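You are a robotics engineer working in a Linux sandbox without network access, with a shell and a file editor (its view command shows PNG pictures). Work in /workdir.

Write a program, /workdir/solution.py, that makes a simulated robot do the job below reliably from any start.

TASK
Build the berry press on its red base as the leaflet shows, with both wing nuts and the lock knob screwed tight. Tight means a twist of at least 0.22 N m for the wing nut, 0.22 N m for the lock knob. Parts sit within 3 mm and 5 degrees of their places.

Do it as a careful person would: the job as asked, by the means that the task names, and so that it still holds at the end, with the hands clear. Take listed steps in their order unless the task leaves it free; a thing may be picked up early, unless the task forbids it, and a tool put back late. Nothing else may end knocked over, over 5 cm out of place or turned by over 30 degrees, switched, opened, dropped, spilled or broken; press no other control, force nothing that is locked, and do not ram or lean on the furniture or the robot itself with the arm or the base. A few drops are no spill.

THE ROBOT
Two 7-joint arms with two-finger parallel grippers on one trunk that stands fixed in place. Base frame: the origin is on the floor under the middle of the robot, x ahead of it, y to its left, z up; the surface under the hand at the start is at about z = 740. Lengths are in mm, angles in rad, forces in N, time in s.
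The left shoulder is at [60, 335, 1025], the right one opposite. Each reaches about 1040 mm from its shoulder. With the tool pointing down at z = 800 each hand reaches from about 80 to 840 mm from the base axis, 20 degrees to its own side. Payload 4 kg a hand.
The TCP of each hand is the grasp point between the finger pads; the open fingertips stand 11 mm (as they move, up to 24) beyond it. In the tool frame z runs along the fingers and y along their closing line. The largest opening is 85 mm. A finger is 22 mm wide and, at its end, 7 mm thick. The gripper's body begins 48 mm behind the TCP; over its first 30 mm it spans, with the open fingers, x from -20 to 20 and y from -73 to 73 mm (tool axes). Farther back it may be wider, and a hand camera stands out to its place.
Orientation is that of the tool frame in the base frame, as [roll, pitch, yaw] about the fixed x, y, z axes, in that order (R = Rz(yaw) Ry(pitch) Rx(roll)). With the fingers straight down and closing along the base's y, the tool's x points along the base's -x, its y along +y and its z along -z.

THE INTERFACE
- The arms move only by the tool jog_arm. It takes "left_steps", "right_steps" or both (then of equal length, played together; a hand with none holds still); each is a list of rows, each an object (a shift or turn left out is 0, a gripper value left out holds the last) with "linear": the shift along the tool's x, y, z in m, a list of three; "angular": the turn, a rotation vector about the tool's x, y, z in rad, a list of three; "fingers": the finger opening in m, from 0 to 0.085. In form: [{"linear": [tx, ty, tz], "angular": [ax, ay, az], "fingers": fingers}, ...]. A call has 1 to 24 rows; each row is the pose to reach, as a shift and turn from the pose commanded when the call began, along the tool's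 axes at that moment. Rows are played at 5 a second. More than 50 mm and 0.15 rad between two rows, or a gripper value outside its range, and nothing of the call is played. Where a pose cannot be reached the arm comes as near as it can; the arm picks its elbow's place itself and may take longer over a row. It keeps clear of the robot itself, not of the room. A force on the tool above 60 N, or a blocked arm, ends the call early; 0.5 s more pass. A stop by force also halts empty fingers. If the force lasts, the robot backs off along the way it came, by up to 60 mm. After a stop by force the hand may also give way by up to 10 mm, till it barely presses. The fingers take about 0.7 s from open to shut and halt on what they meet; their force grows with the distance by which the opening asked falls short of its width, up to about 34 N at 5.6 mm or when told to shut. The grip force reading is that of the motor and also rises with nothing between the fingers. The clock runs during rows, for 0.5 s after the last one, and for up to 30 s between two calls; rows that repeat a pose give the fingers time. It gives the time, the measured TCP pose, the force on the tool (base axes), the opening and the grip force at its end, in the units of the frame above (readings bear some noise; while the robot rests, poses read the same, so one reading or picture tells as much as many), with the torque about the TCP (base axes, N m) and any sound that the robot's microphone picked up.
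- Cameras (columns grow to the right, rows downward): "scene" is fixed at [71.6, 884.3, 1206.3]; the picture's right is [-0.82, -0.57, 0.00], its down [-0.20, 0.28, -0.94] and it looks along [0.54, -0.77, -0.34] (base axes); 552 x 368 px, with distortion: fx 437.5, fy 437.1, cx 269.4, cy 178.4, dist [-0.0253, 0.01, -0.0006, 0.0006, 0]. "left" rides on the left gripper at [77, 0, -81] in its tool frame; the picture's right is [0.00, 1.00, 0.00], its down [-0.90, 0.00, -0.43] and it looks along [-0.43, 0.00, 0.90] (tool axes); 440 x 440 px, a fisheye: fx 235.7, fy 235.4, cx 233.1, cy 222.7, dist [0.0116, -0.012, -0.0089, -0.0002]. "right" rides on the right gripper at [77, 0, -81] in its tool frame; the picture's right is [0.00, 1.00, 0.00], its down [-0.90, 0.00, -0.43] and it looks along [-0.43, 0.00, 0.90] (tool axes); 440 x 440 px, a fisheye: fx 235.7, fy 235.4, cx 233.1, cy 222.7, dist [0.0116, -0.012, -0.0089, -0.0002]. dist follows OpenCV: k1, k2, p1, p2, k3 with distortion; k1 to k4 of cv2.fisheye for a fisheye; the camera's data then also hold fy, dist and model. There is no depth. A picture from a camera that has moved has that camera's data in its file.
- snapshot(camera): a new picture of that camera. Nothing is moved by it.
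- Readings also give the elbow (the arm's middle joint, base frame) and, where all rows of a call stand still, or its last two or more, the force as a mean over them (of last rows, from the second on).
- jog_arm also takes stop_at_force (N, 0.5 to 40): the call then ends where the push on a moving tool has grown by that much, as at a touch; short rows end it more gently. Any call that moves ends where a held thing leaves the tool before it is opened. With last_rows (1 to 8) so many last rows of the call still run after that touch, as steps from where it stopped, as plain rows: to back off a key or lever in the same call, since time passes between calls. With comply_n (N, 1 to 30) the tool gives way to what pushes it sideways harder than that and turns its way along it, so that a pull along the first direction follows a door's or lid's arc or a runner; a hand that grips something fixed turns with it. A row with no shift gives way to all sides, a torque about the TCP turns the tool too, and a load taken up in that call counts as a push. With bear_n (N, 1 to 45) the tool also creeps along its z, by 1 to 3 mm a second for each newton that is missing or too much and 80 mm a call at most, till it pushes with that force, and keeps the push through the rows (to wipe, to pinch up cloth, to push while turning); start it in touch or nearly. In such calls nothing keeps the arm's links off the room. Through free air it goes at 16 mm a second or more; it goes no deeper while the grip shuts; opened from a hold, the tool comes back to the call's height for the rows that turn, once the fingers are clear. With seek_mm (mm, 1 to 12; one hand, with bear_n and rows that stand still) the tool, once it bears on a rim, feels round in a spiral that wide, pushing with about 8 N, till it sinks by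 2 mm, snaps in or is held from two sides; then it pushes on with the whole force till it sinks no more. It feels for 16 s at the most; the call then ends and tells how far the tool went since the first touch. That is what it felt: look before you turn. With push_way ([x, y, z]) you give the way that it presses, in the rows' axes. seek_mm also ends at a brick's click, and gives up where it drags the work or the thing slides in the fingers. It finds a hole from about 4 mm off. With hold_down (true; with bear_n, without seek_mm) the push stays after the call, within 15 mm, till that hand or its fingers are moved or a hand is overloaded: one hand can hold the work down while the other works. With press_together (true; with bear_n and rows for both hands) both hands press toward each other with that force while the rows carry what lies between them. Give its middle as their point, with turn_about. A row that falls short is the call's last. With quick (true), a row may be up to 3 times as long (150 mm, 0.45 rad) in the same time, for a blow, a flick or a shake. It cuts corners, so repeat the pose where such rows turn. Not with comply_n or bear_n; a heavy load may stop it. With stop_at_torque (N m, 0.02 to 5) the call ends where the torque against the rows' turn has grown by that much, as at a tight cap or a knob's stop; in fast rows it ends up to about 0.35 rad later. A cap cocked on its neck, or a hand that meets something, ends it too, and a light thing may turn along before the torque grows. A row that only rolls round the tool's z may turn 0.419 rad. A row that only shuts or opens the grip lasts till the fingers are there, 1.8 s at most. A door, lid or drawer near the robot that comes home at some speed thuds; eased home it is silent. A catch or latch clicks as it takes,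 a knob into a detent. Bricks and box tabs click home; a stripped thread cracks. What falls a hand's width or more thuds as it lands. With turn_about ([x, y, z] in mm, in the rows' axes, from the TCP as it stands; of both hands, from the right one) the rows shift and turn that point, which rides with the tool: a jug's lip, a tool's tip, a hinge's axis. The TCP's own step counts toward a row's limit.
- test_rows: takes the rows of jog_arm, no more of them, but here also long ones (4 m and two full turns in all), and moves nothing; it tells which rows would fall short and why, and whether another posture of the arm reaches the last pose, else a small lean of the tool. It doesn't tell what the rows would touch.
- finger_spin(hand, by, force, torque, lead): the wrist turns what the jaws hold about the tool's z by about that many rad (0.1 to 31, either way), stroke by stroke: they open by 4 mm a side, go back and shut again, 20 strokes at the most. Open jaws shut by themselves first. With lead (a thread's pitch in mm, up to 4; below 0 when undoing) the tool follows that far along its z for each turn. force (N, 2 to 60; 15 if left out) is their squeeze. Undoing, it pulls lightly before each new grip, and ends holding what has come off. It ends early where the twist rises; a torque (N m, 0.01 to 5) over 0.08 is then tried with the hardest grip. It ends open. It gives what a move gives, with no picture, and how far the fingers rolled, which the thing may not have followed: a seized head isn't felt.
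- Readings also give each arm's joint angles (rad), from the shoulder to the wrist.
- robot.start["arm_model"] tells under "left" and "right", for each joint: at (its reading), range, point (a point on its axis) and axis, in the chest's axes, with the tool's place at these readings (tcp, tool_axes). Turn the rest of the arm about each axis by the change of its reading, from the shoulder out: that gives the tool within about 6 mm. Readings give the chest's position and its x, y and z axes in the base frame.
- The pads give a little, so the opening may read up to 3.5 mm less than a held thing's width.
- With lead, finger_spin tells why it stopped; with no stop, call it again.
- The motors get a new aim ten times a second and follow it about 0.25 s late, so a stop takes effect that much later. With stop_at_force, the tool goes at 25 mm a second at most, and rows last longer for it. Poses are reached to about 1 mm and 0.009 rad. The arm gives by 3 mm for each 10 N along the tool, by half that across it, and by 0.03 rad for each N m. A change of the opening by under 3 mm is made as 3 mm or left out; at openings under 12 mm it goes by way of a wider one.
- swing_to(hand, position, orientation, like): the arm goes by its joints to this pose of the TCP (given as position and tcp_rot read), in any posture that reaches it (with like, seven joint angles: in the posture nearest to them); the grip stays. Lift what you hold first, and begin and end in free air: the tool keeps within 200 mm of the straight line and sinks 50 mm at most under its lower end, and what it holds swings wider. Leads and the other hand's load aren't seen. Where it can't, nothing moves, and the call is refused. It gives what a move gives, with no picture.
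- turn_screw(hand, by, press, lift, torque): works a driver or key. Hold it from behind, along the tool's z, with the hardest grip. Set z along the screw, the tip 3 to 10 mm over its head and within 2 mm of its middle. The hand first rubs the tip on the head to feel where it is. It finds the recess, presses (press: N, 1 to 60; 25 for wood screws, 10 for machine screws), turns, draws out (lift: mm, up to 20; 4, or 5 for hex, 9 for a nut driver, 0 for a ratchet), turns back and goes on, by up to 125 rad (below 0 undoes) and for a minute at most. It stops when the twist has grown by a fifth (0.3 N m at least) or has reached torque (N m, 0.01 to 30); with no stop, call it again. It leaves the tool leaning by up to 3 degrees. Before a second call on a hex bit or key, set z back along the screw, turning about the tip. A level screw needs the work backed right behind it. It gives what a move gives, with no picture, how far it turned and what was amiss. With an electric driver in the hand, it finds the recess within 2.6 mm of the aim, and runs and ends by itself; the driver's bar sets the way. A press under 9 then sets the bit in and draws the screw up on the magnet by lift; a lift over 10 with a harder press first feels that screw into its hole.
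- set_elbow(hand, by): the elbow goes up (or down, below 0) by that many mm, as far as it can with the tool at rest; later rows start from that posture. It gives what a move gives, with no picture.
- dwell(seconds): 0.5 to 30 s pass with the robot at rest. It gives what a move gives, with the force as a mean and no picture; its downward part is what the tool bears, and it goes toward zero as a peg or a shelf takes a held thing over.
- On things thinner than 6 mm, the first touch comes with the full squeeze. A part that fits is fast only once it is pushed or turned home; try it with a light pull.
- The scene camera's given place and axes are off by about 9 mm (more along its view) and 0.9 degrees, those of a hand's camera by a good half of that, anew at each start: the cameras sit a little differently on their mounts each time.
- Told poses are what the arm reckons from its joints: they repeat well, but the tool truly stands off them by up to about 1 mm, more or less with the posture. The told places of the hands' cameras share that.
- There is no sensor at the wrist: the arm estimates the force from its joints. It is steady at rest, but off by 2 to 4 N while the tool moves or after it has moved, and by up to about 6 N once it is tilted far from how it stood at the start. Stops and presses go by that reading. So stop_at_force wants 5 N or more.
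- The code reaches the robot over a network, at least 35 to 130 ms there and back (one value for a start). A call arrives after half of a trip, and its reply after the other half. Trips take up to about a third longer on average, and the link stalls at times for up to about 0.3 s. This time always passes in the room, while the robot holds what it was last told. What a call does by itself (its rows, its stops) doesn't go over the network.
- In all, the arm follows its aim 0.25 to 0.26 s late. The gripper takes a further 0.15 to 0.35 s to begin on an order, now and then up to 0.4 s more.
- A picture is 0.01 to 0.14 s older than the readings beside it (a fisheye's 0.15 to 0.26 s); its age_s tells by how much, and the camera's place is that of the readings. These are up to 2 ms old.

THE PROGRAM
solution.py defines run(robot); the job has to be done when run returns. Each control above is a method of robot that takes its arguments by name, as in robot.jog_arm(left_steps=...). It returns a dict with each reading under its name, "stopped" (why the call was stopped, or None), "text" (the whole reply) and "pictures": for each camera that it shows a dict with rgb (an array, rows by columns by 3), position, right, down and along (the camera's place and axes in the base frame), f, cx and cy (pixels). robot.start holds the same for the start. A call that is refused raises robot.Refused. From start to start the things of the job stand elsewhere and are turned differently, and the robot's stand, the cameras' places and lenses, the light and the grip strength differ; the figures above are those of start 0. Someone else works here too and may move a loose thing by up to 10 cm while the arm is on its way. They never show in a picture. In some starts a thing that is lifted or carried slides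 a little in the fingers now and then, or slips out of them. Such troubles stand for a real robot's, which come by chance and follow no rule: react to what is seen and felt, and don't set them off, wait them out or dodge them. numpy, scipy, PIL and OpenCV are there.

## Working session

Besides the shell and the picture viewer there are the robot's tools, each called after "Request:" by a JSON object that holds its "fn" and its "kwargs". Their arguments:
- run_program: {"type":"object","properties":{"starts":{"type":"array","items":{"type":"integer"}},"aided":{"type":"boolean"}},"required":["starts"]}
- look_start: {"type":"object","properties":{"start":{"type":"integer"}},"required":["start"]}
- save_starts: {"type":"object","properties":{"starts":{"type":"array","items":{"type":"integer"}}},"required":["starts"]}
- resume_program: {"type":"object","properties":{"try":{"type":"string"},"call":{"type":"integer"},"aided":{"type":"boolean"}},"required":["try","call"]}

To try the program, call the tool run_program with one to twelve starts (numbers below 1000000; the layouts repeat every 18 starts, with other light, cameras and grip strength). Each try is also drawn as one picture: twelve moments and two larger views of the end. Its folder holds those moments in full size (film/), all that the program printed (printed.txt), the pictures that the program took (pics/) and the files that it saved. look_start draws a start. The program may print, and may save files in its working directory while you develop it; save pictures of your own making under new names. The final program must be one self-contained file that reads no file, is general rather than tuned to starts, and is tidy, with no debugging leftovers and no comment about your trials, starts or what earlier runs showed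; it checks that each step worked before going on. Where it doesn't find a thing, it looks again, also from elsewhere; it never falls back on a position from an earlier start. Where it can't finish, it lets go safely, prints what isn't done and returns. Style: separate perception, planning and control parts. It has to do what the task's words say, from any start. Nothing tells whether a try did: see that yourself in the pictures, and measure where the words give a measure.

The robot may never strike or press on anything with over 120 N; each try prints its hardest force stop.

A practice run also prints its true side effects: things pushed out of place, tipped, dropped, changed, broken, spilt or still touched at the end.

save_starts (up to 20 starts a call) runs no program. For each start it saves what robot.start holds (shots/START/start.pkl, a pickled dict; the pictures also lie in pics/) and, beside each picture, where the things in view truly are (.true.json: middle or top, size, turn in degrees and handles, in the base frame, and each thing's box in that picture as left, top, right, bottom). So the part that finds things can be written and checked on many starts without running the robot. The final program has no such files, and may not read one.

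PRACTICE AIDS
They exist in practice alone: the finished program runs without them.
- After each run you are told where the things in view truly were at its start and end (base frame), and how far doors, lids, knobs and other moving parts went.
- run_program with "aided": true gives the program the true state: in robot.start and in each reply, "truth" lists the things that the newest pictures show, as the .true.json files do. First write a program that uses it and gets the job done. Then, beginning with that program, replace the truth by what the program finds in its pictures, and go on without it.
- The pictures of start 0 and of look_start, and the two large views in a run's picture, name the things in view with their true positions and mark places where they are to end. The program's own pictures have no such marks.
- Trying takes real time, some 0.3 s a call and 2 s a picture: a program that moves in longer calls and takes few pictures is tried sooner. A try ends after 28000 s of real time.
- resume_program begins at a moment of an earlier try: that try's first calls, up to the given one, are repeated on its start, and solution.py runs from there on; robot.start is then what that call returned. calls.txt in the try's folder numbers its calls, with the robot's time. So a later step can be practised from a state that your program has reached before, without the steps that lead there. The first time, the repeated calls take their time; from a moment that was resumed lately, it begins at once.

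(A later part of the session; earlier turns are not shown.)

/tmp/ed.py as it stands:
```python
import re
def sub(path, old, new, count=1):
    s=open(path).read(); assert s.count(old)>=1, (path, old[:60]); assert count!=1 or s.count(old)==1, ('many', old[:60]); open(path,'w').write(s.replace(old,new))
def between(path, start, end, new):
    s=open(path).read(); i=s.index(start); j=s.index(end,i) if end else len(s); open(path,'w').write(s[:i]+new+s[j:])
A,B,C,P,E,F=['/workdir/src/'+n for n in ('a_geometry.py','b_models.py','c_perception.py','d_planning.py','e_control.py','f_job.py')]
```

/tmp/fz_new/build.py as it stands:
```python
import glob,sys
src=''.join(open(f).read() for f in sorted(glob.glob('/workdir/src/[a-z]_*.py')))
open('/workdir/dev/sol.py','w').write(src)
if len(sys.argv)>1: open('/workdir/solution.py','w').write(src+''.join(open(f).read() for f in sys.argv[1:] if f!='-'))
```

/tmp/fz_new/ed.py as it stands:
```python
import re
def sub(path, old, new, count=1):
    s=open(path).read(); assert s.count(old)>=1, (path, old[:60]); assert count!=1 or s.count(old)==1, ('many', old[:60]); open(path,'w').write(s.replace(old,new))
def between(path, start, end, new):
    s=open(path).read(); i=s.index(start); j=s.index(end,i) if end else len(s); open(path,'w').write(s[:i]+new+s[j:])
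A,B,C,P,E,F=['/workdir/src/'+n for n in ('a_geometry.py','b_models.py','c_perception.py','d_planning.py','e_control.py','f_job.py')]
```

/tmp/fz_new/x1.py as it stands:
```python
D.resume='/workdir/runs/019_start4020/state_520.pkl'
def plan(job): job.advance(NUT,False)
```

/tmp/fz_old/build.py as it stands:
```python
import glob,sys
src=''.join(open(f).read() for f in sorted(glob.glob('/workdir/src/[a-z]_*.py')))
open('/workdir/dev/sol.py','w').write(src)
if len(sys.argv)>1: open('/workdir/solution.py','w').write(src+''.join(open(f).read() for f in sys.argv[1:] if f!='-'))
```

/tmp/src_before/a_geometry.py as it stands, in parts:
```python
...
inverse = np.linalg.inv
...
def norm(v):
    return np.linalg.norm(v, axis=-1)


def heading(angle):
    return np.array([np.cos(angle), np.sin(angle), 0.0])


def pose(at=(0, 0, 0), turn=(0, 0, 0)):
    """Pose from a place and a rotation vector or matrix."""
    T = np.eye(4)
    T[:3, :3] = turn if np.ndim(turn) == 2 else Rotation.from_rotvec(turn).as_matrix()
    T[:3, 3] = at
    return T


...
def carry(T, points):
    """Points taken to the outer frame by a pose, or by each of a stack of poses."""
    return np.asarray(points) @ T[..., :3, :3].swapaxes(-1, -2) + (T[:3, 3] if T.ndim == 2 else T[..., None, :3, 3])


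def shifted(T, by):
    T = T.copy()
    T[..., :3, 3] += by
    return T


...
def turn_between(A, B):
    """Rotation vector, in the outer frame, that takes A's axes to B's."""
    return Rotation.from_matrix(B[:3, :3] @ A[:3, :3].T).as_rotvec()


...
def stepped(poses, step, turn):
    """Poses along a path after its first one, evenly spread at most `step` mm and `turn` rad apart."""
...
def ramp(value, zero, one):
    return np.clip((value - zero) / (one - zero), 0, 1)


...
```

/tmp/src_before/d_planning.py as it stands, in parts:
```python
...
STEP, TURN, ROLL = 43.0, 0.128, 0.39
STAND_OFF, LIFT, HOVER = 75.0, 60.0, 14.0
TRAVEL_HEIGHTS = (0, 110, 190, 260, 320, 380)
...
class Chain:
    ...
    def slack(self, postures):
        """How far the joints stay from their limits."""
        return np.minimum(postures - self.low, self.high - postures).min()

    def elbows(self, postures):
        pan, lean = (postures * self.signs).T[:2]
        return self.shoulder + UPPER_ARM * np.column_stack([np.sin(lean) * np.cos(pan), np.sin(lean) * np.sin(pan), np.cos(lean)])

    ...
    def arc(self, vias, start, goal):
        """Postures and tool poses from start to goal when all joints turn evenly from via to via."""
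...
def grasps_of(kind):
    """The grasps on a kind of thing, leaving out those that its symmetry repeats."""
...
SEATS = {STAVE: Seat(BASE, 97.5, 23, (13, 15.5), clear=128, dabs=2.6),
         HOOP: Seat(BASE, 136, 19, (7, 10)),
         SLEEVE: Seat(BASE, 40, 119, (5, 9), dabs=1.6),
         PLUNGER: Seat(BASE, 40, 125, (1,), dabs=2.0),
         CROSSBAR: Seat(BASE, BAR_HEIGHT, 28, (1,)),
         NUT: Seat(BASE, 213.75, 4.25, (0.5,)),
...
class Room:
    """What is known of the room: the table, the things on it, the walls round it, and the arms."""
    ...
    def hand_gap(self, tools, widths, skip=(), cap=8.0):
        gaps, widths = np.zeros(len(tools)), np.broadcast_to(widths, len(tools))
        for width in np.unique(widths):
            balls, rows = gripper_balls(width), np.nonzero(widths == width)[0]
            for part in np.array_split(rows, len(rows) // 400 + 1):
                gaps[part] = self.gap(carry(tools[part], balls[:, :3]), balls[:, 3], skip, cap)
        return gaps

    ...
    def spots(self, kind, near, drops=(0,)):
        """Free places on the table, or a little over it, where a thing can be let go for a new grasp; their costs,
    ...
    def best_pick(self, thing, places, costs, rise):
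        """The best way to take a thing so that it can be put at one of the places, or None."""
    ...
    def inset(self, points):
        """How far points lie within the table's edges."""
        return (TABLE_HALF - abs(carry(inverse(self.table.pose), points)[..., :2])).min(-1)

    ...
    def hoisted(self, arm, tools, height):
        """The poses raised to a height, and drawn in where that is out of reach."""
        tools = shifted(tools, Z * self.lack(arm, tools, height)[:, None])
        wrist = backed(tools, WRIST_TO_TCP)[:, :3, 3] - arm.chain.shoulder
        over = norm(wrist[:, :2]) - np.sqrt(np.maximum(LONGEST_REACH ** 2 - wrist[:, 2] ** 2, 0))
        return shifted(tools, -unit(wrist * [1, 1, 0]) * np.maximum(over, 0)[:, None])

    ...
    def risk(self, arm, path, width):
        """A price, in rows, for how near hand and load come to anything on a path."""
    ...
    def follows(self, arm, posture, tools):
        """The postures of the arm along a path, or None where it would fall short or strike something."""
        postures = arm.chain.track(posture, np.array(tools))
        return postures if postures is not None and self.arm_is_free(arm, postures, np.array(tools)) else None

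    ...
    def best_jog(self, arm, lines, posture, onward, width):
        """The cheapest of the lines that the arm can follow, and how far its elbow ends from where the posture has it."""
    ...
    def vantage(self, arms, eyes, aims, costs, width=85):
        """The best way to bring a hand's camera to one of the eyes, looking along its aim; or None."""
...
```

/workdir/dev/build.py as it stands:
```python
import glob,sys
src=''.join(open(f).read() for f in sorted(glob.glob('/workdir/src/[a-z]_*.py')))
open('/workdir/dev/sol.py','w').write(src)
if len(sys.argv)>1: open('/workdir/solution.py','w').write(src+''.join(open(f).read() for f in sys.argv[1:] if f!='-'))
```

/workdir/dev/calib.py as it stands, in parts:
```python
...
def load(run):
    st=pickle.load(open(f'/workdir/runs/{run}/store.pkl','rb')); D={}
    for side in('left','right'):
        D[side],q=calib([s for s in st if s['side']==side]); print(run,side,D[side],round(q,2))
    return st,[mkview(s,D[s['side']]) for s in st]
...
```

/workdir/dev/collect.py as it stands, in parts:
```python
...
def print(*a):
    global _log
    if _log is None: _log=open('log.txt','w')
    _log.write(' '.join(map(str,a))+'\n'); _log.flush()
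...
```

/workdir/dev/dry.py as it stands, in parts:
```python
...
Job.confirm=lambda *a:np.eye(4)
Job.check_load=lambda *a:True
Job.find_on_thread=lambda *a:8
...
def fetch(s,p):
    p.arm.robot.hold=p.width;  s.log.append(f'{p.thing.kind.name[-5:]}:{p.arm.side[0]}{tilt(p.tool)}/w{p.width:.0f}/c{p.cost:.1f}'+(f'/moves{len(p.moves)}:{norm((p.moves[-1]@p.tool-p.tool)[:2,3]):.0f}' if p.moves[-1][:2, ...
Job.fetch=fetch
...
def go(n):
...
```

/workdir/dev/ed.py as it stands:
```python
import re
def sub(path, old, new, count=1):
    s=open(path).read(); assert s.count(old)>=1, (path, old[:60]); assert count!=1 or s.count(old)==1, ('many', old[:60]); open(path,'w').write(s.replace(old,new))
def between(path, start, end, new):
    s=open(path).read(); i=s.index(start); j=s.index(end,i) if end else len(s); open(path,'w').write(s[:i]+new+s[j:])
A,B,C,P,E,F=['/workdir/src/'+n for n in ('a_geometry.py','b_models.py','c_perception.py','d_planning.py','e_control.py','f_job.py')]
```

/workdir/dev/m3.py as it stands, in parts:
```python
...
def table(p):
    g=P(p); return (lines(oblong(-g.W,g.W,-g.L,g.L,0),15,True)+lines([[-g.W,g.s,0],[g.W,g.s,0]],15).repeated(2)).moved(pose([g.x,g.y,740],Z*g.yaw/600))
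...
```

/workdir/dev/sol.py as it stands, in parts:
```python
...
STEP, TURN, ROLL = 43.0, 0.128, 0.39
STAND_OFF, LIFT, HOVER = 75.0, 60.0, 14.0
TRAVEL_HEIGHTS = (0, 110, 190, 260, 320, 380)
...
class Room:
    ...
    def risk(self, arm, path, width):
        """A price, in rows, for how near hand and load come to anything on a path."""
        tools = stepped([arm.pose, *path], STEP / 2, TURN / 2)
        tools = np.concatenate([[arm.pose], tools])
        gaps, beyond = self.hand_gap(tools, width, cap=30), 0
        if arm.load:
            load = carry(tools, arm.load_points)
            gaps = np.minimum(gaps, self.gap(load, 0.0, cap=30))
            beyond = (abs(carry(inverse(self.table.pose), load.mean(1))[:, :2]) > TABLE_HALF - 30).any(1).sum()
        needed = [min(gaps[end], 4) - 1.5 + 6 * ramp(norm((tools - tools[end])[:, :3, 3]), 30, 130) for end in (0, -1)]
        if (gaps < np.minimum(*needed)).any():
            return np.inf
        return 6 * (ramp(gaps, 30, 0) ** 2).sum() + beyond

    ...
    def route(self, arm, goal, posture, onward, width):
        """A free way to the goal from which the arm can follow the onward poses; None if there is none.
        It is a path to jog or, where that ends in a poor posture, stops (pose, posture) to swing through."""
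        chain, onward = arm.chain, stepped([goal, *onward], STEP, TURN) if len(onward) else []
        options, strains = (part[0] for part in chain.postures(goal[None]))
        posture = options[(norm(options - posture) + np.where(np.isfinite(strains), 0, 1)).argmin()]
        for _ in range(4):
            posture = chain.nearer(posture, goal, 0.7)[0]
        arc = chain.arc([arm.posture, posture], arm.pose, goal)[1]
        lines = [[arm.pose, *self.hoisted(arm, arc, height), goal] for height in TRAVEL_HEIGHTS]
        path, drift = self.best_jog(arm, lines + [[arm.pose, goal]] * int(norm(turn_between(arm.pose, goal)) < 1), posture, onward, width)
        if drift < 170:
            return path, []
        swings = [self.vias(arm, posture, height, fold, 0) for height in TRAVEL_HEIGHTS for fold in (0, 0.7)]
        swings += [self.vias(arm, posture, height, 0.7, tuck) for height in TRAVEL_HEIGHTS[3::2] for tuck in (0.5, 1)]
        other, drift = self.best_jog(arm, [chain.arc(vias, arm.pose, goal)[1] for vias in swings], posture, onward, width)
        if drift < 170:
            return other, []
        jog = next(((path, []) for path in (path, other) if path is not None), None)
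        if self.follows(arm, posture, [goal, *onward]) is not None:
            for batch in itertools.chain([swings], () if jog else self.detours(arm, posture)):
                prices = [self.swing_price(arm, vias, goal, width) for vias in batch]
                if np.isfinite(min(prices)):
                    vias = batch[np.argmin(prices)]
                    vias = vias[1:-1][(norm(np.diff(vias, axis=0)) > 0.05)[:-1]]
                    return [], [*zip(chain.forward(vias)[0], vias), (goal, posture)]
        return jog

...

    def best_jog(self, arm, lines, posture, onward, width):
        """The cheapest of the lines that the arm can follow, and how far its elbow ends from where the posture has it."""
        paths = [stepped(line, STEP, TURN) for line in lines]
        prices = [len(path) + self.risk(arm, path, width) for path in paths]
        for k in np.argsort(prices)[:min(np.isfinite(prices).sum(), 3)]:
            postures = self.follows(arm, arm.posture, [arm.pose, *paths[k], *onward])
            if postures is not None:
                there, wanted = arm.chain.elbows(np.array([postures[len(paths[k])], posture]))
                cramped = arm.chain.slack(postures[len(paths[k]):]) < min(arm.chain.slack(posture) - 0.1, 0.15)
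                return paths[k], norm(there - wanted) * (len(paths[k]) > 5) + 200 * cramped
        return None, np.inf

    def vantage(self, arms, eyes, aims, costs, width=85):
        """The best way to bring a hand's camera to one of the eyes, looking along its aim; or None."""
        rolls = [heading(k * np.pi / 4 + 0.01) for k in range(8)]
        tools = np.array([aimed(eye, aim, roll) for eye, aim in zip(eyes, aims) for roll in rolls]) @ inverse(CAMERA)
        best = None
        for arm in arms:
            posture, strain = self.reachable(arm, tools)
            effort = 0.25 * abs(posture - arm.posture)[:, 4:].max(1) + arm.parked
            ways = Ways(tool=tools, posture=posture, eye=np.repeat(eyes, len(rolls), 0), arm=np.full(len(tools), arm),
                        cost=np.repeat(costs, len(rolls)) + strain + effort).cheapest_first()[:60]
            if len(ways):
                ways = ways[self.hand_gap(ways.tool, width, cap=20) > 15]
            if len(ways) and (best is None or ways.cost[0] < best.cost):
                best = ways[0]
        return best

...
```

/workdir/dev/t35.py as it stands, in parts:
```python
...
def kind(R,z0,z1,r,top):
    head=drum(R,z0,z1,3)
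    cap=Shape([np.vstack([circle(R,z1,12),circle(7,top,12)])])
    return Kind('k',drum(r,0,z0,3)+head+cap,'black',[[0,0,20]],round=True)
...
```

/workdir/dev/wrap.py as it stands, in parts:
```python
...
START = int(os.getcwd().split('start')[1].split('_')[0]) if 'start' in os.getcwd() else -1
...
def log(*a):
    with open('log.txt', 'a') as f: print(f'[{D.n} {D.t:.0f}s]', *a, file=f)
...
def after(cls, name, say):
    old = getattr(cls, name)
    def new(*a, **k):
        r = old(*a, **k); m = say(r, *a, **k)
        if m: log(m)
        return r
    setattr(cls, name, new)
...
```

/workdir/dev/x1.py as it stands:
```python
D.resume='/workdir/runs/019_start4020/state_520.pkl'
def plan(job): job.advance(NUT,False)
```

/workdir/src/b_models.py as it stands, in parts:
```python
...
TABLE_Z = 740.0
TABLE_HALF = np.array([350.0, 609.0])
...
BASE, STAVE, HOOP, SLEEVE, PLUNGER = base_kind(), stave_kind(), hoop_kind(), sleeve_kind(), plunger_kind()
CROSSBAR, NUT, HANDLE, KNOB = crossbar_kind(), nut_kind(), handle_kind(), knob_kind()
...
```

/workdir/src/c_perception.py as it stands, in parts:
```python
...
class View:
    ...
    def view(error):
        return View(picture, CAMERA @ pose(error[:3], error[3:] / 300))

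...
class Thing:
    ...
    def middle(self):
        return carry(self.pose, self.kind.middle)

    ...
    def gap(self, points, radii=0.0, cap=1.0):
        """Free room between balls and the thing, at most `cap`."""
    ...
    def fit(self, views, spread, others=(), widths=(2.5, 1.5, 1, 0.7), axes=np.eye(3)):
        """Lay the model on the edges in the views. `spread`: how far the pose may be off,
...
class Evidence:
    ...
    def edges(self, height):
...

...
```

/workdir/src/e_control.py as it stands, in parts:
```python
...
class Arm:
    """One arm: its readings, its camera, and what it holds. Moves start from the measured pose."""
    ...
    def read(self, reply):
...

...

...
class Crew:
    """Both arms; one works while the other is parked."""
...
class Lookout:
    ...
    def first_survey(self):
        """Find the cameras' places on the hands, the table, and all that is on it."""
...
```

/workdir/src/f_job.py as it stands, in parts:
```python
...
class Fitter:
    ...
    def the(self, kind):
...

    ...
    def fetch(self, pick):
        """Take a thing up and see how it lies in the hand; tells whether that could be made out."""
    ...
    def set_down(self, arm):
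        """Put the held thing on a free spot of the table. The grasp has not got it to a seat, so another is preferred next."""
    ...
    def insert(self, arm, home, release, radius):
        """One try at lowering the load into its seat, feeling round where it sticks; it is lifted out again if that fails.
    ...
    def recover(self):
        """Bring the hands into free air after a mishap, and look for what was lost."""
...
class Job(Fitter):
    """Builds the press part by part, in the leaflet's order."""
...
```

```bash
cd /workdir; cat > /tmp/e2.py <<'E'
import sys; sys.path.insert(0,'dev')
from ed import *
sub(P,'''"""A price, in rows, for how near hand and load come to anything on a path."""''','''"""A price, in rows, for how near hand and load come to anything on a path, and the load to the table's edges."""''')
sub(P,"gaps, beyond = self.hand_gap(tools, width, cap=30), 0","gaps, brink = self.hand_gap(tools, width, cap=30), 0")
sub(P,"            beyond = (abs(carry(inverse(self.table.pose), load.mean(1))[:, :2]) > TABLE_HALF - 30).any(1).sum()\n",
      "            brink = 1.5 * ramp(self.inset(load.mean(1)), 190, 40).sum()\n")
sub(P,"** 2).sum() + beyond","** 2).sum() + brink")
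sub(P,"""        lines = [[arm.pose, *self.hoisted(arm, arc, height), goal] for height in TRAVEL_HEIGHTS]
""","""        chord = shifted(arc, np.linspace(arm.pose[:3, 3], goal[:3, 3], len(arc)) - arc[:, :3, 3])
        courses = [arc, blend_all(arc, chord), chord] if arm.load else [arc]
        lines = [[arm.pose, *self.hoisted(arm, course, height), goal] for course in courses for height in TRAVEL_HEIGHTS]
""".replace("blend_all(arc, chord)","(arc + chord) / 2"))
between(P,"    def best_jog(self","    def vantage(",'''    def best_jog(self, arm, lines, posture, onward, width):
        """The cheapest of the lines that the arm can follow, and how far its elbow ends from where the posture has it;
        one on which it drifts far comes last."""
        paths = [stepped(line, STEP, TURN) for line in lines]
        prices = [len(path) + self.risk(arm, path, width) for path in paths]
        found = []
        for k in np.argsort(prices)[:min(np.isfinite(prices).sum(), max(len(lines) // 2, 3))]:
            postures = self.follows(arm, arm.posture, [arm.pose, *paths[k], *onward])
            if postures is not None:
                there, wanted = arm.chain.elbows(np.array([postures[len(paths[k])], posture]))
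                cramped = arm.chain.slack(postures[len(paths[k]):]) < min(arm.chain.slack(posture) - 0.1, 0.15)
                found.append((paths[k], norm(there - wanted) * (len(paths[k]) > 5) + 200 * cramped))
                if found[-1][1] < ELBOW_DRIFT:
                    return found[-1]
        return found[0] if found else (None, np.inf)

''')
s=open(P).read().replace("if drift < 170:","if drift < ELBOW_DRIFT:").replace("STAND_OFF, LIFT, HOVER = 75.0, 60.0, 14.0","STAND_OFF, LIFT, HOVER, ELBOW_DRIFT = 75.0, 60.0, 14.0, 170.0"); open(P,'w').write(s)
E
cat > dev/haz.py <<'E'
import dry
from dry import *
of=Crew.follow; H=[]
oj=Arm.jog
def jog(s,moves,*a,**k):
    if s.load and CUR[0]:
        P=s.pose@np.array(moves); m=carry(P@s.load.held,s.load.kind.middle[None])[:,0]; i=CUR[0].room.inset(m); h=m[:,2]-TABLE_Z
        H.append((s.load.kind.name,(i<30+.4*h).sum(),len(P)))
    return oj(s,moves,*a,**k)
Arm.jog=jog
ork=Room.route; G=[]
def route(s,arm,goal,posture,onward,width):
    r=ork(s,arm,goal,posture,onward,width)
    if r and arm.load and len(r[0])>8:
        t=stepped([arm.pose,*r[0]],20,.06); far=np.minimum(norm((t-t[0])[:,:3,3]),norm((t-t[-1])[:,:3,3]))>100
        g=np.minimum(s.hand_gap(t,width,cap=60),s.gap(carry(t,arm.load_points),0.,cap=60))
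        if far.any(): G.append(g[far].min())
    return r
Room.route=route
for n in map(int,sys.argv[1:]):
    H.clear(); G.clear(); go(n); print('   hazard rows',sum(h[1] for h in H),'small',sum(h[1] for h in H if h[0] in('wing nut','lock knob')),'of',sum(h[2] for h in H),'gaps',np.sort(G).round()[:6])
E
cd dev; python3 build.py; (for n in 1 10 16 5; do python3 haz.py $n; done) > /tmp/h_old.txt 2>&1; cd ..; python3 /tmp/e2.py; cd dev; python3 build.py; (for n in 1 10 16 5; do python3 haz.py $n; done) > /tmp/h_new.txt 2>&1; cat /tmp/h_old.txt /tmp/h_new.txt | cut -c1-600
```

```text
1 shots 9 survey 36s total 569s cpu 33 swings 0 short 0 stave:r52/w36/c-0.9>38T stave:r20/w36/c-0.7>20T stave:r20/w36/c-0.7>20T stave:r0/w36/c-0.4>0T stave:r10/w12/c-0.3>10T stave:r0/w12/c-0.1>0T stave:r20/w36/c-0.7>20T stave:r0/w36/c-0.4>0T stave:r0/w36/c-0.4>0T stave:r20/w36/c0.2>20T stave:r20/w36/c-0.6>20T stave:r20/w36/c-0.6>20T stave:r10/w12/c-0.3>10T stave:r10/w36/c-0.1>10T stave:r20/w36/c0.3>20T stave:r20/w36/c-0.4>20T stave:r10/w36/c0.3>10T stave:r20/w36/c0.3>20T stave:r20/w36/c-0.3>20T stave:r38/w36/c0.7>38T stave:r20/w36/c1.0>20T stave:r20/w36/c0.2>20T stave:r20/w36/c-0.7>20T stave:r
   hazard rows 33 small 0 of 564 gaps [26. 35. 43.]
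10 shots 9 survey 35s total 590s cpu 53 swings 18 short 0 stave:r30/w36/c-0.1>60T stave:r0/w36/c-4.4>0T stave:r40/w12/c0.5>40T stave:r0/w36/c-4.4>0T stave:r0/w36/c-4.4>0T stave:r0/w36/c-4.4>0T stave:r0/w12/c-4.0>0T stave:r0/w36/c-4.4>0T stave:r0/w36/c-4.4>0T stave:r0/w36/c-4.4>0T stave:r0/w12/c-4.0>0T stave:r0/w36/c-4.1>0T stave:r0/w36/c-4.4>0T stave:r20/w36/c-4.0>20T stave:r20/w36/c-4.0>20T stave:r20/w36/c-3.9>20T stave:r20/w36/c-4.0>20T stave:r20/w36/c-3.9>20T stave:r20/w36/c-4.0>20T stave:r10/w12/c-3.8>10T stave:r30/w36/c-3.6>30T stave:r40/w12/c-2.6>40T stave:r20/w36/c-3.9>20T stave:r20/w36
   hazard rows 2 small 0 of 594 gaps [42. 60. 60.]
16 shots 9 survey 31s total 565s cpu 44 swings 0 short 0 stave:l30/w36/c0.3>60T stave:l0/w36/c-4.1>0T stave:l0/w36/c-4.1>0T stave:l0/w12/c-3.8>0T stave:l0/w36/c-4.1>0T stave:l0/w36/c-4.1>0T stave:l0/w36/c-3.8>0T stave:l0/w36/c-4.1>0T stave:l0/w36/c-4.1>0T stave:l0/w12/c-3.8>0T stave:l20/w36/c-3.6>20T stave:l0/w12/c-3.8>0T stave:l20/w36/c-3.6>20T stave:l30/w36/c-3.3>30T stave:l0/w12/c-3.5>0T stave:l0/w12/c-3.8>0T stave:l20/w36/c-3.6>20T stave:l20/w36/c-3.6>20T stave:l30/w36/c-3.3>30T stave:l30/w36/c-3.3>30T stave:l30/w12/c-3.0>30T stave:l30/w36/c-2.9>30T stave:l30/w36/c-3.3>30T stave:l20/w36/c-
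   hazard rows 0 small 0 of 600 gaps [41.]
5 shots 10 survey 38s total 591s cpu 59 swings 8 short 0 stave:l10/w36/c5.9>80T stave:r20/w36/c1.0>70T stave:l0/w36/c-0.1>0T stave:l0/w36/c-4.0>0T stave:l0/w36/c-4.0>0T stave:l20/w36/c-3.9>20T stave:l20/w36/c-2.9>20T stave:l20/w36/c-2.8>20T stave:r10/w36/c-2.5>10T stave:r10/w36/c-3.1>10T stave:r10/w36/c-2.9>10T stave:r10/w36/c-3.1>10T stave:r10/w36/c-2.9>10T stave:r10/w36/c-3.1>10T stave:r10/w36/c-3.1>10T stave:r10/w36/c-3.1>10T stave:r10/w36/c-3.1>10T stave:r30/w36/c0.3>30T stave:r10/w36/c-3.1>10T stave:r10/w36/c-3.1>10T stave:r20/w36/c-2.8>20T stave:r20/w36/c-2.8>20T stave:r20/w36/c-2.7>20T 
   hazard rows 3 small 0 of 549 gaps [21. 22. 49. 60. 60.]
1 shots 9 survey 36s total 569s cpu 34 swings 0 short 0 stave:r52/w36/c-0.9>38T stave:r20/w36/c-0.7>20T stave:r20/w36/c-0.7>20T stave:r0/w36/c-0.4>0T stave:r10/w12/c-0.3>10T stave:r0/w12/c-0.1>0T stave:r20/w36/c-0.7>20T stave:r0/w36/c-0.4>0T stave:r0/w36/c-0.4>0T stave:r20/w36/c0.2>20T stave:r20/w36/c-0.6>20T stave:r20/w36/c-0.6>20T stave:r10/w12/c-0.3>10T stave:r10/w36/c-0.1>10T stave:r20/w36/c0.3>20T stave:r20/w36/c-0.4>20T stave:r10/w36/c0.3>10T stave:r20/w36/c0.3>20T stave:r20/w36/c-0.3>20T stave:r38/w36/c0.7>38T stave:r20/w36/c1.0>20T stave:r20/w36/c0.2>20T stave:r20/w36/c-0.7>20T stave:r
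   hazard rows 33 small 0 of 563 gaps [26. 26. 35.]
10 shots 9 survey 35s total 558s cpu 54 swings 0 short 0 stave:r30/w36/c-0.1>60T stave:r0/w36/c-4.4>0T stave:r40/w12/c0.5>40T stave:r0/w36/c-4.4>0T stave:r0/w36/c-4.4>0T stave:r0/w36/c-4.4>0T stave:r0/w12/c-4.0>0T stave:r0/w36/c-4.4>0T stave:r0/w36/c-4.4>0T stave:r0/w36/c-4.4>0T stave:r0/w12/c-4.0>0T stave:r0/w36/c-4.1>0T stave:r0/w36/c-4.4>0T stave:r20/w36/c-4.0>20T stave:r20/w36/c-4.0>20T stave:r20/w36/c-3.9>20T stave:r20/w36/c-4.0>20T stave:r20/w36/c-3.9>20T stave:r20/w36/c-4.0>20T stave:r10/w12/c-3.8>10T stave:r30/w36/c-3.6>30T stave:r40/w12/c-2.6>40T stave:r20/w36/c-3.9>20T stave:r20/w36/
   hazard rows 2 small 0 of 585 gaps [27. 60.]
16 shots 9 survey 31s total 563s cpu 44 swings 0 short 0 stave:l30/w36/c0.3>60T stave:l0/w36/c-4.1>0T stave:l0/w36/c-4.1>0T stave:l0/w12/c-3.8>0T stave:l0/w36/c-4.1>0T stave:l0/w36/c-4.1>0T stave:l0/w36/c-3.8>0T stave:l0/w36/c-4.1>0T stave:l0/w36/c-4.1>0T stave:l0/w12/c-3.8>0T stave:l20/w36/c-3.6>20T stave:l0/w12/c-3.8>0T stave:l20/w36/c-3.6>20T stave:l30/w36/c-3.3>30T stave:l0/w12/c-3.5>0T stave:l0/w12/c-3.8>0T stave:l20/w36/c-3.6>20T stave:l20/w36/c-3.6>20T stave:l30/w36/c-3.3>30T stave:l30/w36/c-3.3>30T stave:l30/w12/c-3.0>30T stave:l30/w36/c-2.9>30T stave:l30/w36/c-3.3>30T stave:l20/w36/c-
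   hazard rows 0 small 0 of 591 gaps [41.]
5 shots 10 survey 38s total 582s cpu 57 swings 3 short 0 stave:l10/w36/c5.9>80T stave:r20/w36/c1.0>70T stave:l0/w36/c-0.1>0T stave:l0/w36/c-4.0>0T stave:l0/w36/c-4.0>0T stave:l20/w36/c-3.9>20T stave:l20/w36/c-2.9>20T stave:l20/w36/c-2.8>20T stave:r10/w36/c-2.5>10T stave:r10/w36/c-3.1>10T stave:r10/w36/c-2.9>10T stave:r10/w36/c-3.1>10T stave:r10/w36/c-2.9>10T stave:r10/w36/c-3.1>10T stave:r10/w36/c-3.1>10T stave:r10/w36/c-3.1>10T stave:r10/w36/c-3.1>10T stave:r30/w36/c0.3>30T stave:r10/w36/c-3.1>10T stave:r10/w36/c-3.1>10T stave:r20/w36/c-2.8>20T stave:r20/w36/c-2.8>20T stave:r20/w36/c-2.7>20T 
   hazard rows 3 small 0 of 571 gaps [20. 21. 27. 34. 49. 60.]
```

```bash
cd /workdir/dev; python3 - <<'E'
s=open('dry.py').read()
s=s.replace("else '')); of(s,p)","else '')); return of(s,p)").replace("Job.check_load=","Job.look_past=lambda s,arm,view:view\nJob.check_load=")
open('dry.py','w').write(s)
E
cp ../src/d_planning.py /tmp/d_new.py; cp /tmp/src_before/d_planning.py ../src/; python3 build.py
(for n in 1 10 16; do python3 haz.py $n; done) > /tmp/h_old.txt 2>&1 & (for n in 5 15 7; do python3 haz.py $n; done) > /tmp/h_old2.txt 2>&1; wait
cp /tmp/d_new.py ../src/d_planning.py; python3 build.py
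(for n in 1 10 16; do python3 haz.py $n; done) > /tmp/h_new.txt 2>&1 & (for n in 5 15 7; do python3 haz.py $n; done) > /tmp/h_new2.txt 2>&1; wait
cat /tmp/h_old.txt /tmp/h_old2.txt /tmp/h_new.txt /tmp/h_new2.txt | sed 's/stave:[^ ]* //g' | cut -c1-420
```

```text
1 shots 9 survey 36s total 675s cpu 67 swings 8 short 0 hoop:l0/w19/c0.2>0 leeve:r12/w5/c0.6>12 unger:r24/w31/c-0.2>24 ssbar:r25/w10/c-0.1>24 g nut:r0/w44/c3.5>90 TWl15 g nut:r0/w44/c4.1>90 TWr0 andle:r12/w23/c0.6>12  knob:l24/w29/c1.2>24 TWl12
   hazard rows 88 small 15 of 834 gaps [26. 31. 32. 35. 35. 37.]
10 shots 9 survey 35s total 667s cpu 83 swings 24 short 0 SHOVEtave[ 907. -381.][  0. 108.]t34 hoop:r0/w19/c0.2>0 leeve:r0/w5/c-0.2>0 unger:r0/w31/c-0.8>0 ssbar:r15/w10/c1.9>75 g nut:r0/w44/c3.5>90 TWr0 g nut:r0/w44/c3.6>90 TWr0 andle:r0/w23/c-1.1>0  knob:r12/w29/c0.0>12 TWr0
   hazard rows 73 small 9 of 693 gaps [31. 35. 35. 36. 39. 41.]
16 shots 9 survey 31s total 733s cpu 99 swings 10 short 0 hoop:l0/w19/c0.2>0 leeve:l0/w5/c0.2>0 unger:l36/w31/c1.5>36 ssbar:l9/w10/c0.2>36 g nut:l16/w44/c12.7>16T g nut:l0/w44/c3.6>90 TWl0 SHOVE nut[865. 129.][-128.    0.]t34 g nut:l8/w44/c11.5>8T g nut:l0/w44/c3.6>90 TWl0 andle:l0/w23/c-0.1>0  knob:l12/w29/c0.0>12 TWl0
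   hazard rows 76 small 32 of 876 gaps [31. 32. 32. 35. 35. 37.]
5 shots 10 survey 38s total 730s cpu 81 swings 13 short 0 hoop:l0/w19/c0.2>0 leeve:r0/w5/c1.2>0 unger:r0/w31/c-0.9>0 ssbar:r12/w10/c-0.7>12 g nut:r0/w44/c3.5>90 TWr12 g nut:r0/w44/c3.5>90 TWr0 andle:r12/w23/c-1.3>12  knob:l12/w29/c1.1>12 TWr3
   hazard rows 117 small 30 of 881 gaps [22. 35. 35. 43. 45. 46.]
15 shots 9 survey 35s total 663s cpu 54 swings 19 short 0 hoop:l0/w19/c0.2>0 leeve:r24/w5/c4.0>24 unger:r12/w31/c-0.6>12 ssbar:r14/w10/c-0.4>12 g nut:r0/w44/c3.4>90 TWl0 g nut:l16/w44/c9.8>16T g nut:l0/w44/c3.5>90 TWr3 andle:r0/w23/c5.5>0T andle:r24/w23/c1.3>24  knob:l12/w29/c0.9>12 TWl9
   hazard rows 70 small 41 of 692 gaps [19. 24. 25. 29. 31. 34.]
7 shots 10 survey 45s total 707s cpu 59 swings 19 short 0 hoop:l0/w19/c0.2>0 leeve:r12/w5/c1.6>12 unger:r12/w31/c-0.2>12 ssbar:r24/w10/c-0.1>24 g nut:r0/w44/c2.2>90 TWl0 g nut:r0/w44/c4.1>90 TWr3 SHOVEndle[ 814. -185.][-128.    0.]t20 andle:r24/w23/c1.3>24  knob:l12/w29/c0.7>12 TWl6
   hazard rows 69 small 11 of 726 gaps [31. 38. 41. 42. 42. 42.]
1 shots 9 survey 36s total 674s cpu 68 swings 5 short 0 hoop:l0/w19/c0.2>0 leeve:r12/w5/c0.6>12 unger:r24/w31/c-0.2>24 ssbar:r25/w10/c-0.1>24 g nut:r0/w44/c3.5>90 TWl15 g nut:r0/w44/c4.1>90 TWr0 andle:r12/w23/c0.6>12  knob:l24/w29/c1.2>24 TWl12
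   hazard rows 39 small 1 of 844 gaps [14. 31. 33. 35. 37. 37.]
10 shots 9 survey 35s total 659s cpu 83 swings 15 short 0 SHOVEtave[ 907. -381.][  0. 108.]t34 hoop:r0/w19/c0.2>0 leeve:r0/w5/c-0.2>0 unger:r0/w31/c-0.8>0 ssbar:r15/w10/c1.9>75 g nut:r0/w44/c3.5>90 TWr0 g nut:r0/w44/c3.6>90 TWr0 andle:r0/w23/c-1.1>0  knob:r12/w29/c0.0>12 TWr0
   hazard rows 73 small 9 of 713 gaps [31. 34. 35. 35. 36. 41.]
16 shots 9 survey 31s total 732s cpu 97 swings 10 short 0 hoop:l0/w19/c0.2>0 leeve:l0/w5/c0.2>0 unger:l36/w31/c1.5>36 ssbar:l9/w10/c0.2>36 g nut:l16/w44/c12.7>16T g nut:l0/w44/c3.6>90 TWl0 SHOVE nut[865. 129.][-128.    0.]t34 g nut:l8/w44/c11.5>8T g nut:l0/w44/c3.6>90 TWl0 andle:l0/w23/c-0.1>0  knob:l12/w29/c0.0>12 TWl0
   hazard rows 75 small 31 of 873 gaps [31. 31. 32. 33. 35. 37.]
5 shots 10 survey 38s total 727s cpu 81 swings 13 short 0 hoop:l0/w19/c0.2>0 leeve:r0/w5/c1.2>0 unger:r0/w31/c-0.9>0 ssbar:r12/w10/c-0.7>12 g nut:r0/w44/c3.5>90 TWr12 g nut:r0/w44/c3.5>90 TWr0 andle:r12/w23/c-1.3>12  knob:l12/w29/c1.1>12 TWr3
   hazard rows 52 small 14 of 860 gaps [21. 22. 27. 30. 31. 35.]
15 shots 9 survey 35s total 639s cpu 54 swings 4 short 0 hoop:l0/w19/c0.2>0 leeve:r24/w5/c4.0>24 unger:r12/w31/c-0.6>12 ssbar:r14/w10/c-0.4>12 g nut:r0/w44/c3.4>90 TWl0 g nut:l16/w44/c9.8>16T g nut:l0/w44/c3.5>90 TWr3 andle:r0/w23/c5.5>0T andle:r24/w23/c1.3>24  knob:l12/w29/c0.9>12 TWl9
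   hazard rows 94 small 58 of 772 gaps [ 8. 19. 22. 24. 25. 29.]
7 shots 10 survey 41s total 683s cpu 56 swings 5 short 0 hoop:l0/w19/c0.2>0 leeve:r12/w5/c1.6>12 unger:r12/w31/c-0.2>12 ssbar:r24/w10/c-0.1>24 g nut:r0/w44/c2.2>90 TWl0 g nut:r0/w44/c4.1>90 TWr3 SHOVEndle[ 814. -185.][-128.    0.]t20 andle:r24/w23/c1.3>24  knob:l12/w29/c0.7>12 TWl6
   hazard rows 75 small 13 of 777 gaps [22. 29. 37. 38. 42. 42.]
```

```bash
cd /workdir/dev; cat > /tmp/hz2.py <<'E'
import sys; sys.path.insert(0,'/workdir/dev')
from dry import *
obj=Room.best_jog
def bj(s,arm,lines,posture,onward,width):
    r=obj(s,arm,lines,posture,onward,width)
    if arm.load and r[0] is not None and len(r[0])>8:
        t=stepped([arm.pose,*r[0]],20,.06); far=np.minimum(norm((t-t[0])[:,:3,3]),norm((t-t[-1])[:,:3,3]))>100
        g=np.minimum(s.hand_gap(t,width,cap=60),s.gap(carry(t,arm.load_points),0.,cap=60))
        m=carry(t@arm.load.held,arm.load.kind.middle[None])[:,0]; hz=(s.inset(m)<30+.4*(m[:,2]-TABLE_Z)).sum()
        if far.any() and (g[far].min()<24 or hz>14):
            paths=[stepped(l,STEP,TURN) for l in lines]; pr=[len(p)+s.risk(arm,p,width) for p in paths]
            print(arm.load.kind.name,'gap',g[far].min().round(),'hz',hz,'ends',s.inset(m[[0,-1]]).round(),'drift',round(r[1]),'chosen',round(len(r[0])+s.risk(arm,r[0],width)),np.round(pr).tolist())
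    return r
Room.best_jog=bj
for n in map(int,sys.argv[1:]): go(n)
E
(python3 /tmp/hz2.py 15 > /tmp/a.txt & python3 /tmp/hz2.py 1 > /tmp/b.txt; wait); cut -c1-260 /tmp/a.txt /tmp/b.txt
```

```text
stave gap 19.0 hz 0 ends [234. 190.] drift 78 chosen 30 [inf, inf, inf, inf, inf, 30.0, inf, 38.0, inf, 48.0, inf, 60.0, inf, inf, inf, inf]
stave gap 45.0 hz 23 ends [101. 230.] drift 29 chosen 49 [inf, inf, 53.0, 50.0, 56.0, 61.0, inf, inf, 56.0, 49.0, 55.0, 61.0, inf, inf, 58.0, 49.0, 55.0, 61.0]
stave gap 8.0 hz 18 ends [ 27. 270.] drift 1 chosen 89 [inf, inf, inf, inf, 89.0, 120.0, 84.0, 153.0, 93.0, 189.0, 103.0, 236.0, 131.0, 147.0, 186.0, 185.0]
wing nut gap 60.0 hz 22 ends [232. 230.] drift 120 chosen 47 [inf, inf, inf, inf, inf, inf, inf, inf, 34.0, 38.0, 37.0, 47.0, 41.0, 106.0, 50.0, 107.0]
wing nut gap 22.0 hz 9 ends [321. 100.] drift 87 chosen 54 [inf, inf, inf, 54.0, 57.0, 62.0, inf, inf, inf, 54.0, 57.0, 63.0, inf, inf, inf, 55.0, 58.0, 63.0]
wing nut gap 60.0 hz 45 ends [100. 230.] drift 71 chosen 63 [inf, inf, inf, inf, 47.0, 52.0, inf, inf, inf, inf, 50.0, 54.0, inf, inf, inf, 56.0, 58.0, 63.0]
lock knob gap 60.0 hz 34 ends [ 36. 230.] drift 11 chosen 73 [inf, inf, inf, inf, 73.0, 79.0, inf, inf, inf, inf, 80.0, 86.0, 90.0, 94.0, 102.0, 100.0, 89.0, 95.0]
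15 shots 9 survey 35s total 639s cpu 53 swings 4 short 0 stave:l20/w12/c-1.3>20 stave:l10/w36/c1.9/moves2:20>80 stave:l20/w36/c2.7>70 stave:l38/w36/c2.2>52 stave:l30/w36/c3.0>60 stave:l38/w36/c3.2>52 stave:l38/w36/c4.6>52T stave:l20/w12/c0.4>20 hoop:l0/w19/c0.
stave gap 60.0 hz 28 ends [ 36. 176.] drift 314 chosen 57 [inf, inf, inf, 57.0, 64.0, 70.0, inf, inf, 61.0, 60.0, 66.0, 73.0, inf, inf, inf, 63.0, 69.0, 76.0]
stave gap 60.0 hz 25 ends [ 42. 176.] drift 139 chosen 47 [inf, inf, inf, inf, inf, 56.0, 47.0, 69.0, 53.0, 81.0, 63.0, 100.0, 68.0, 105.0, 97.0, 136.0]
stave gap 14.0 hz 0 ends [ 85. 193.] drift 48 chosen 42 [42.0, 46.0, 43.0, 49.0, 57.0, 64.0, inf, inf, 49.0, 55.0, 62.0, 69.0, inf, inf, 72.0, 77.0, 85.0, 92.0]
hoop gap 44.0 hz 23 ends [132. 233.] drift 19 chosen 56 [inf, inf, inf, 56.0, 61.0, 65.0, inf, inf, inf, 58.0, 63.0, 66.0, inf, inf, inf, 59.0, 64.0, 68.0]
crossbar gap 60.0 hz 17 ends [ 81. 233.] drift 53 chosen 33 [inf, inf, inf, inf, 47.0, 49.0, 33.0, 55.0, 40.0, 69.0, 47.0, 96.0, 87.0, 118.0, 131.0, 195.0]
1 shots 9 survey 36s total 674s cpu 64 swings 5 short 0 stave:r52/w36/c-0.9>38 stave:l19/w36/c2.3>70 stave:l20/w36/c2.4>70 stave:l30/w36/c2.5>60 stave:l38/w36/c3.2>52 stave:r38/w36/c3.6>52 stave:l20/w36/c4.3>70T stave:r20/w12/c-2.3>20 stave:l20/w36/c4.0>70T st
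```

```bash
cd /workdir; cat > /tmp/e3.py <<'E'
import sys; sys.path.insert(0,'dev')
from ed import *
between(P,"    def best_jog(self","    def vantage(",'''    def best_jog(self, arm, lines, posture, onward, width, tries=3):
        """The cheapest of the lines that the arm can follow, and how far its elbow ends from where the posture has it."""
        paths = [stepped(line, STEP, TURN) for line in lines]
        prices = [len(path) + self.risk(arm, path, width) for path in paths]
        for k in np.argsort(prices)[:min(np.isfinite(prices).sum(), tries)]:
            postures = self.follows(arm, arm.posture, [arm.pose, *paths[k], *onward])
            if postures is not None:
                there, wanted = arm.chain.elbows(np.array([postures[len(paths[k])], posture]))
                cramped = arm.chain.slack(postures[len(paths[k]):]) < min(arm.chain.slack(posture) - 0.1, 0.15)
                return paths[k], norm(there - wanted) * (len(paths[k]) > 5) + 200 * cramped
        return None, np.inf

''')
sub(P,"""        chord = shifted(arc, np.linspace(arm.pose[:3, 3], goal[:3, 3], len(arc)) - arc[:, :3, 3])
        courses = [arc, (arc + chord) / 2, chord] if arm.load else [arc]
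        lines = [[arm.pose, *self.hoisted(arm, course, height), goal] for course in courses for height in TRAVEL_HEIGHTS]
        path, drift = self.best_jog(arm, lines + [[arm.pose, goal]] * int(norm(turn_between(arm.pose, goal)) < 1), posture, onward, width)
        if drift < ELBOW_DRIFT:
            return path, []
""","""        chord = shifted(arc, np.linspace(arm.pose[:3, 3], goal[:3, 3], len(arc)) - arc[:, :3, 3])
        for courses in [[arc, (arc + chord) / 2, chord]] * bool(arm.load) + [[arc]]:
            lines = [[arm.pose, *self.hoisted(arm, course, height), goal] for course in courses for height in TRAVEL_HEIGHTS]
            lines += [[arm.pose, goal]] * int(norm(turn_between(arm.pose, goal)) < 1)
            path, drift = self.best_jog(arm, lines, posture, onward, width)
            if drift < ELBOW_DRIFT:
                return path, []
""")
sub(P,"width, tries=3):","width):")
sub(P,"sum(), tries)]","sum(), 3)]")
sub(P,"return 6 * (ramp(gaps, 30, 0) ** 2).sum() + brink","return 9 * (ramp(gaps, 30, 0) ** 2).sum() + brink")
E
python3 /tmp/e3.py; cd dev; python3 build.py
(for n in 1 10 16; do python3 haz.py $n; done) > /tmp/h_new.txt 2>&1 & (for n in 5 15 7; do python3 haz.py $n; done) > /tmp/h_new2.txt 2>&1; wait
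cat /tmp/h_new.txt /tmp/h_new2.txt | sed 's/stave:[^ ]* //g' | cut -c1-120
```

```text
1 shots 9 survey 36s total 675s cpu 67 swings 5 short 0 hoop:l0/w19/c0.2>0 leeve:r12/w5/c0.6>12 unger:r24/w31/c-0.2>24 s
   hazard rows 65 small 9 of 850 gaps [14. 31. 33. 35. 36. 41.]
10 shots 9 survey 35s total 666s cpu 88 swings 24 short 0 SHOVEtave[ 907. -381.][  0. 108.]t34 hoop:r0/w19/c0.2>0 leeve:
   hazard rows 71 small 9 of 689 gaps [31. 34. 35. 35. 36. 41.]
16 shots 9 survey 31s total 733s cpu 109 swings 10 short 0 hoop:l0/w19/c0.2>0 leeve:l0/w5/c0.2>0 unger:l36/w31/c1.5>36 s
   hazard rows 75 small 31 of 873 gaps [31. 31. 32. 33. 35. 37.]
5 shots 10 survey 38s total 725s cpu 82 swings 13 short 0 hoop:l0/w19/c0.2>0 leeve:r0/w5/c1.2>0 unger:r0/w31/c-0.9>0 ssb
   hazard rows 89 small 23 of 871 gaps [21. 22. 27. 31. 35. 35.]
15 shots 9 survey 35s total 662s cpu 57 swings 19 short 0 hoop:l0/w19/c0.2>0 leeve:r24/w5/c4.0>24 unger:r12/w31/c-0.6>12
   hazard rows 63 small 37 of 685 gaps [19. 24. 24. 25. 29. 31.]
7 shots 10 survey 45s total 711s cpu 61 swings 19 short 0 hoop:l0/w19/c0.2>0 leeve:r12/w5/c1.6>12 unger:r12/w31/c-0.2>12
   hazard rows 50 small 13 of 744 gaps [22. 30. 37. 38. 42. 42.]
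```

```bash
cd /workdir; cat dev/build.py; cat dev/wrap.py > dev/x1.py; cat >> dev/x1.py <<'E'

def plan(job):
    k = START - 4200
    job.lookout.first_survey()
    G = grasps_of(CROSSBAR)
    if k % 4 == 0: G.costs += 3 * (abs(G.poses[:, 0, 1]) > 0.9)
    if k % 4 == 1: G.costs += 3 * ~((G.poses[:, 1, 2] * G.poses[:, 1, 0] > 0.2) & (G.poses[:, 2, 2] < -0.75))
    SEATS[CROSSBAR].dabs = 1.2 if k < 6 else None
    bias = 2.1 * heading(1.1 * k + 0.3)
    old = Job.measure_press
    def biased(s, arm, views, kind):
        T = old(s, arm, views, kind)
        return shifted(T, bias) if kind is CROSSBAR and arm.load else T
    Job.measure_press = biased
    after(Arm, 'dab', lambda r, s, *a: ' DAB')
    after(Job, 'look_past', lambda r, s, arm, view: f' PAST {r is not view} {(r.eye - view.eye)}')
    job.handy += job.room.things
    job.fit(CROSSBAR)
    job.fit(HANDLE)
    if k < 6:
        knob = job.the(KNOB); rests = KNOB.rests
        KNOB.rests = rests[3:]
        try:
            for _ in range(3):
                try:
                    pick = job.room.best_pick(job.the(KNOB), *job.room.spots(KNOB, job.the(BASE).middle, (0, 2)))
                    job.fetch(pick)
                    KNOB.rests = rests[3:]
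                    knob = job.set_down(pick.arm); break
                except Mishap:
                    KNOB.rests = rests; job.recover(); break
        finally: KNOB.rests = rests
        log('KNOB LAID', job.the(KNOB) and job.the(KNOB).pose[:3, 2])
        if job.the(KNOB): job.the(KNOB).pose = shifted(pose([*job.the(KNOB).middle[:2], TABLE_Z]) @ rests[0], X * (4 if k % 2 else 60))
        job.handy += job.room.things
        job.fit(KNOB)
E
python3 dev/build.py dev/x1.py
```

```text
import glob,sys
src=''.join(open(f).read() for f in sorted(glob.glob('/workdir/src/[a-z]_*.py')))
open('/workdir/dev/sol.py','w').write(src)
if len(sys.argv)>1: open('/workdir/solution.py','w').write(src+''.join(open(f).read() for f in sys.argv[1:] if f!='-'))
```

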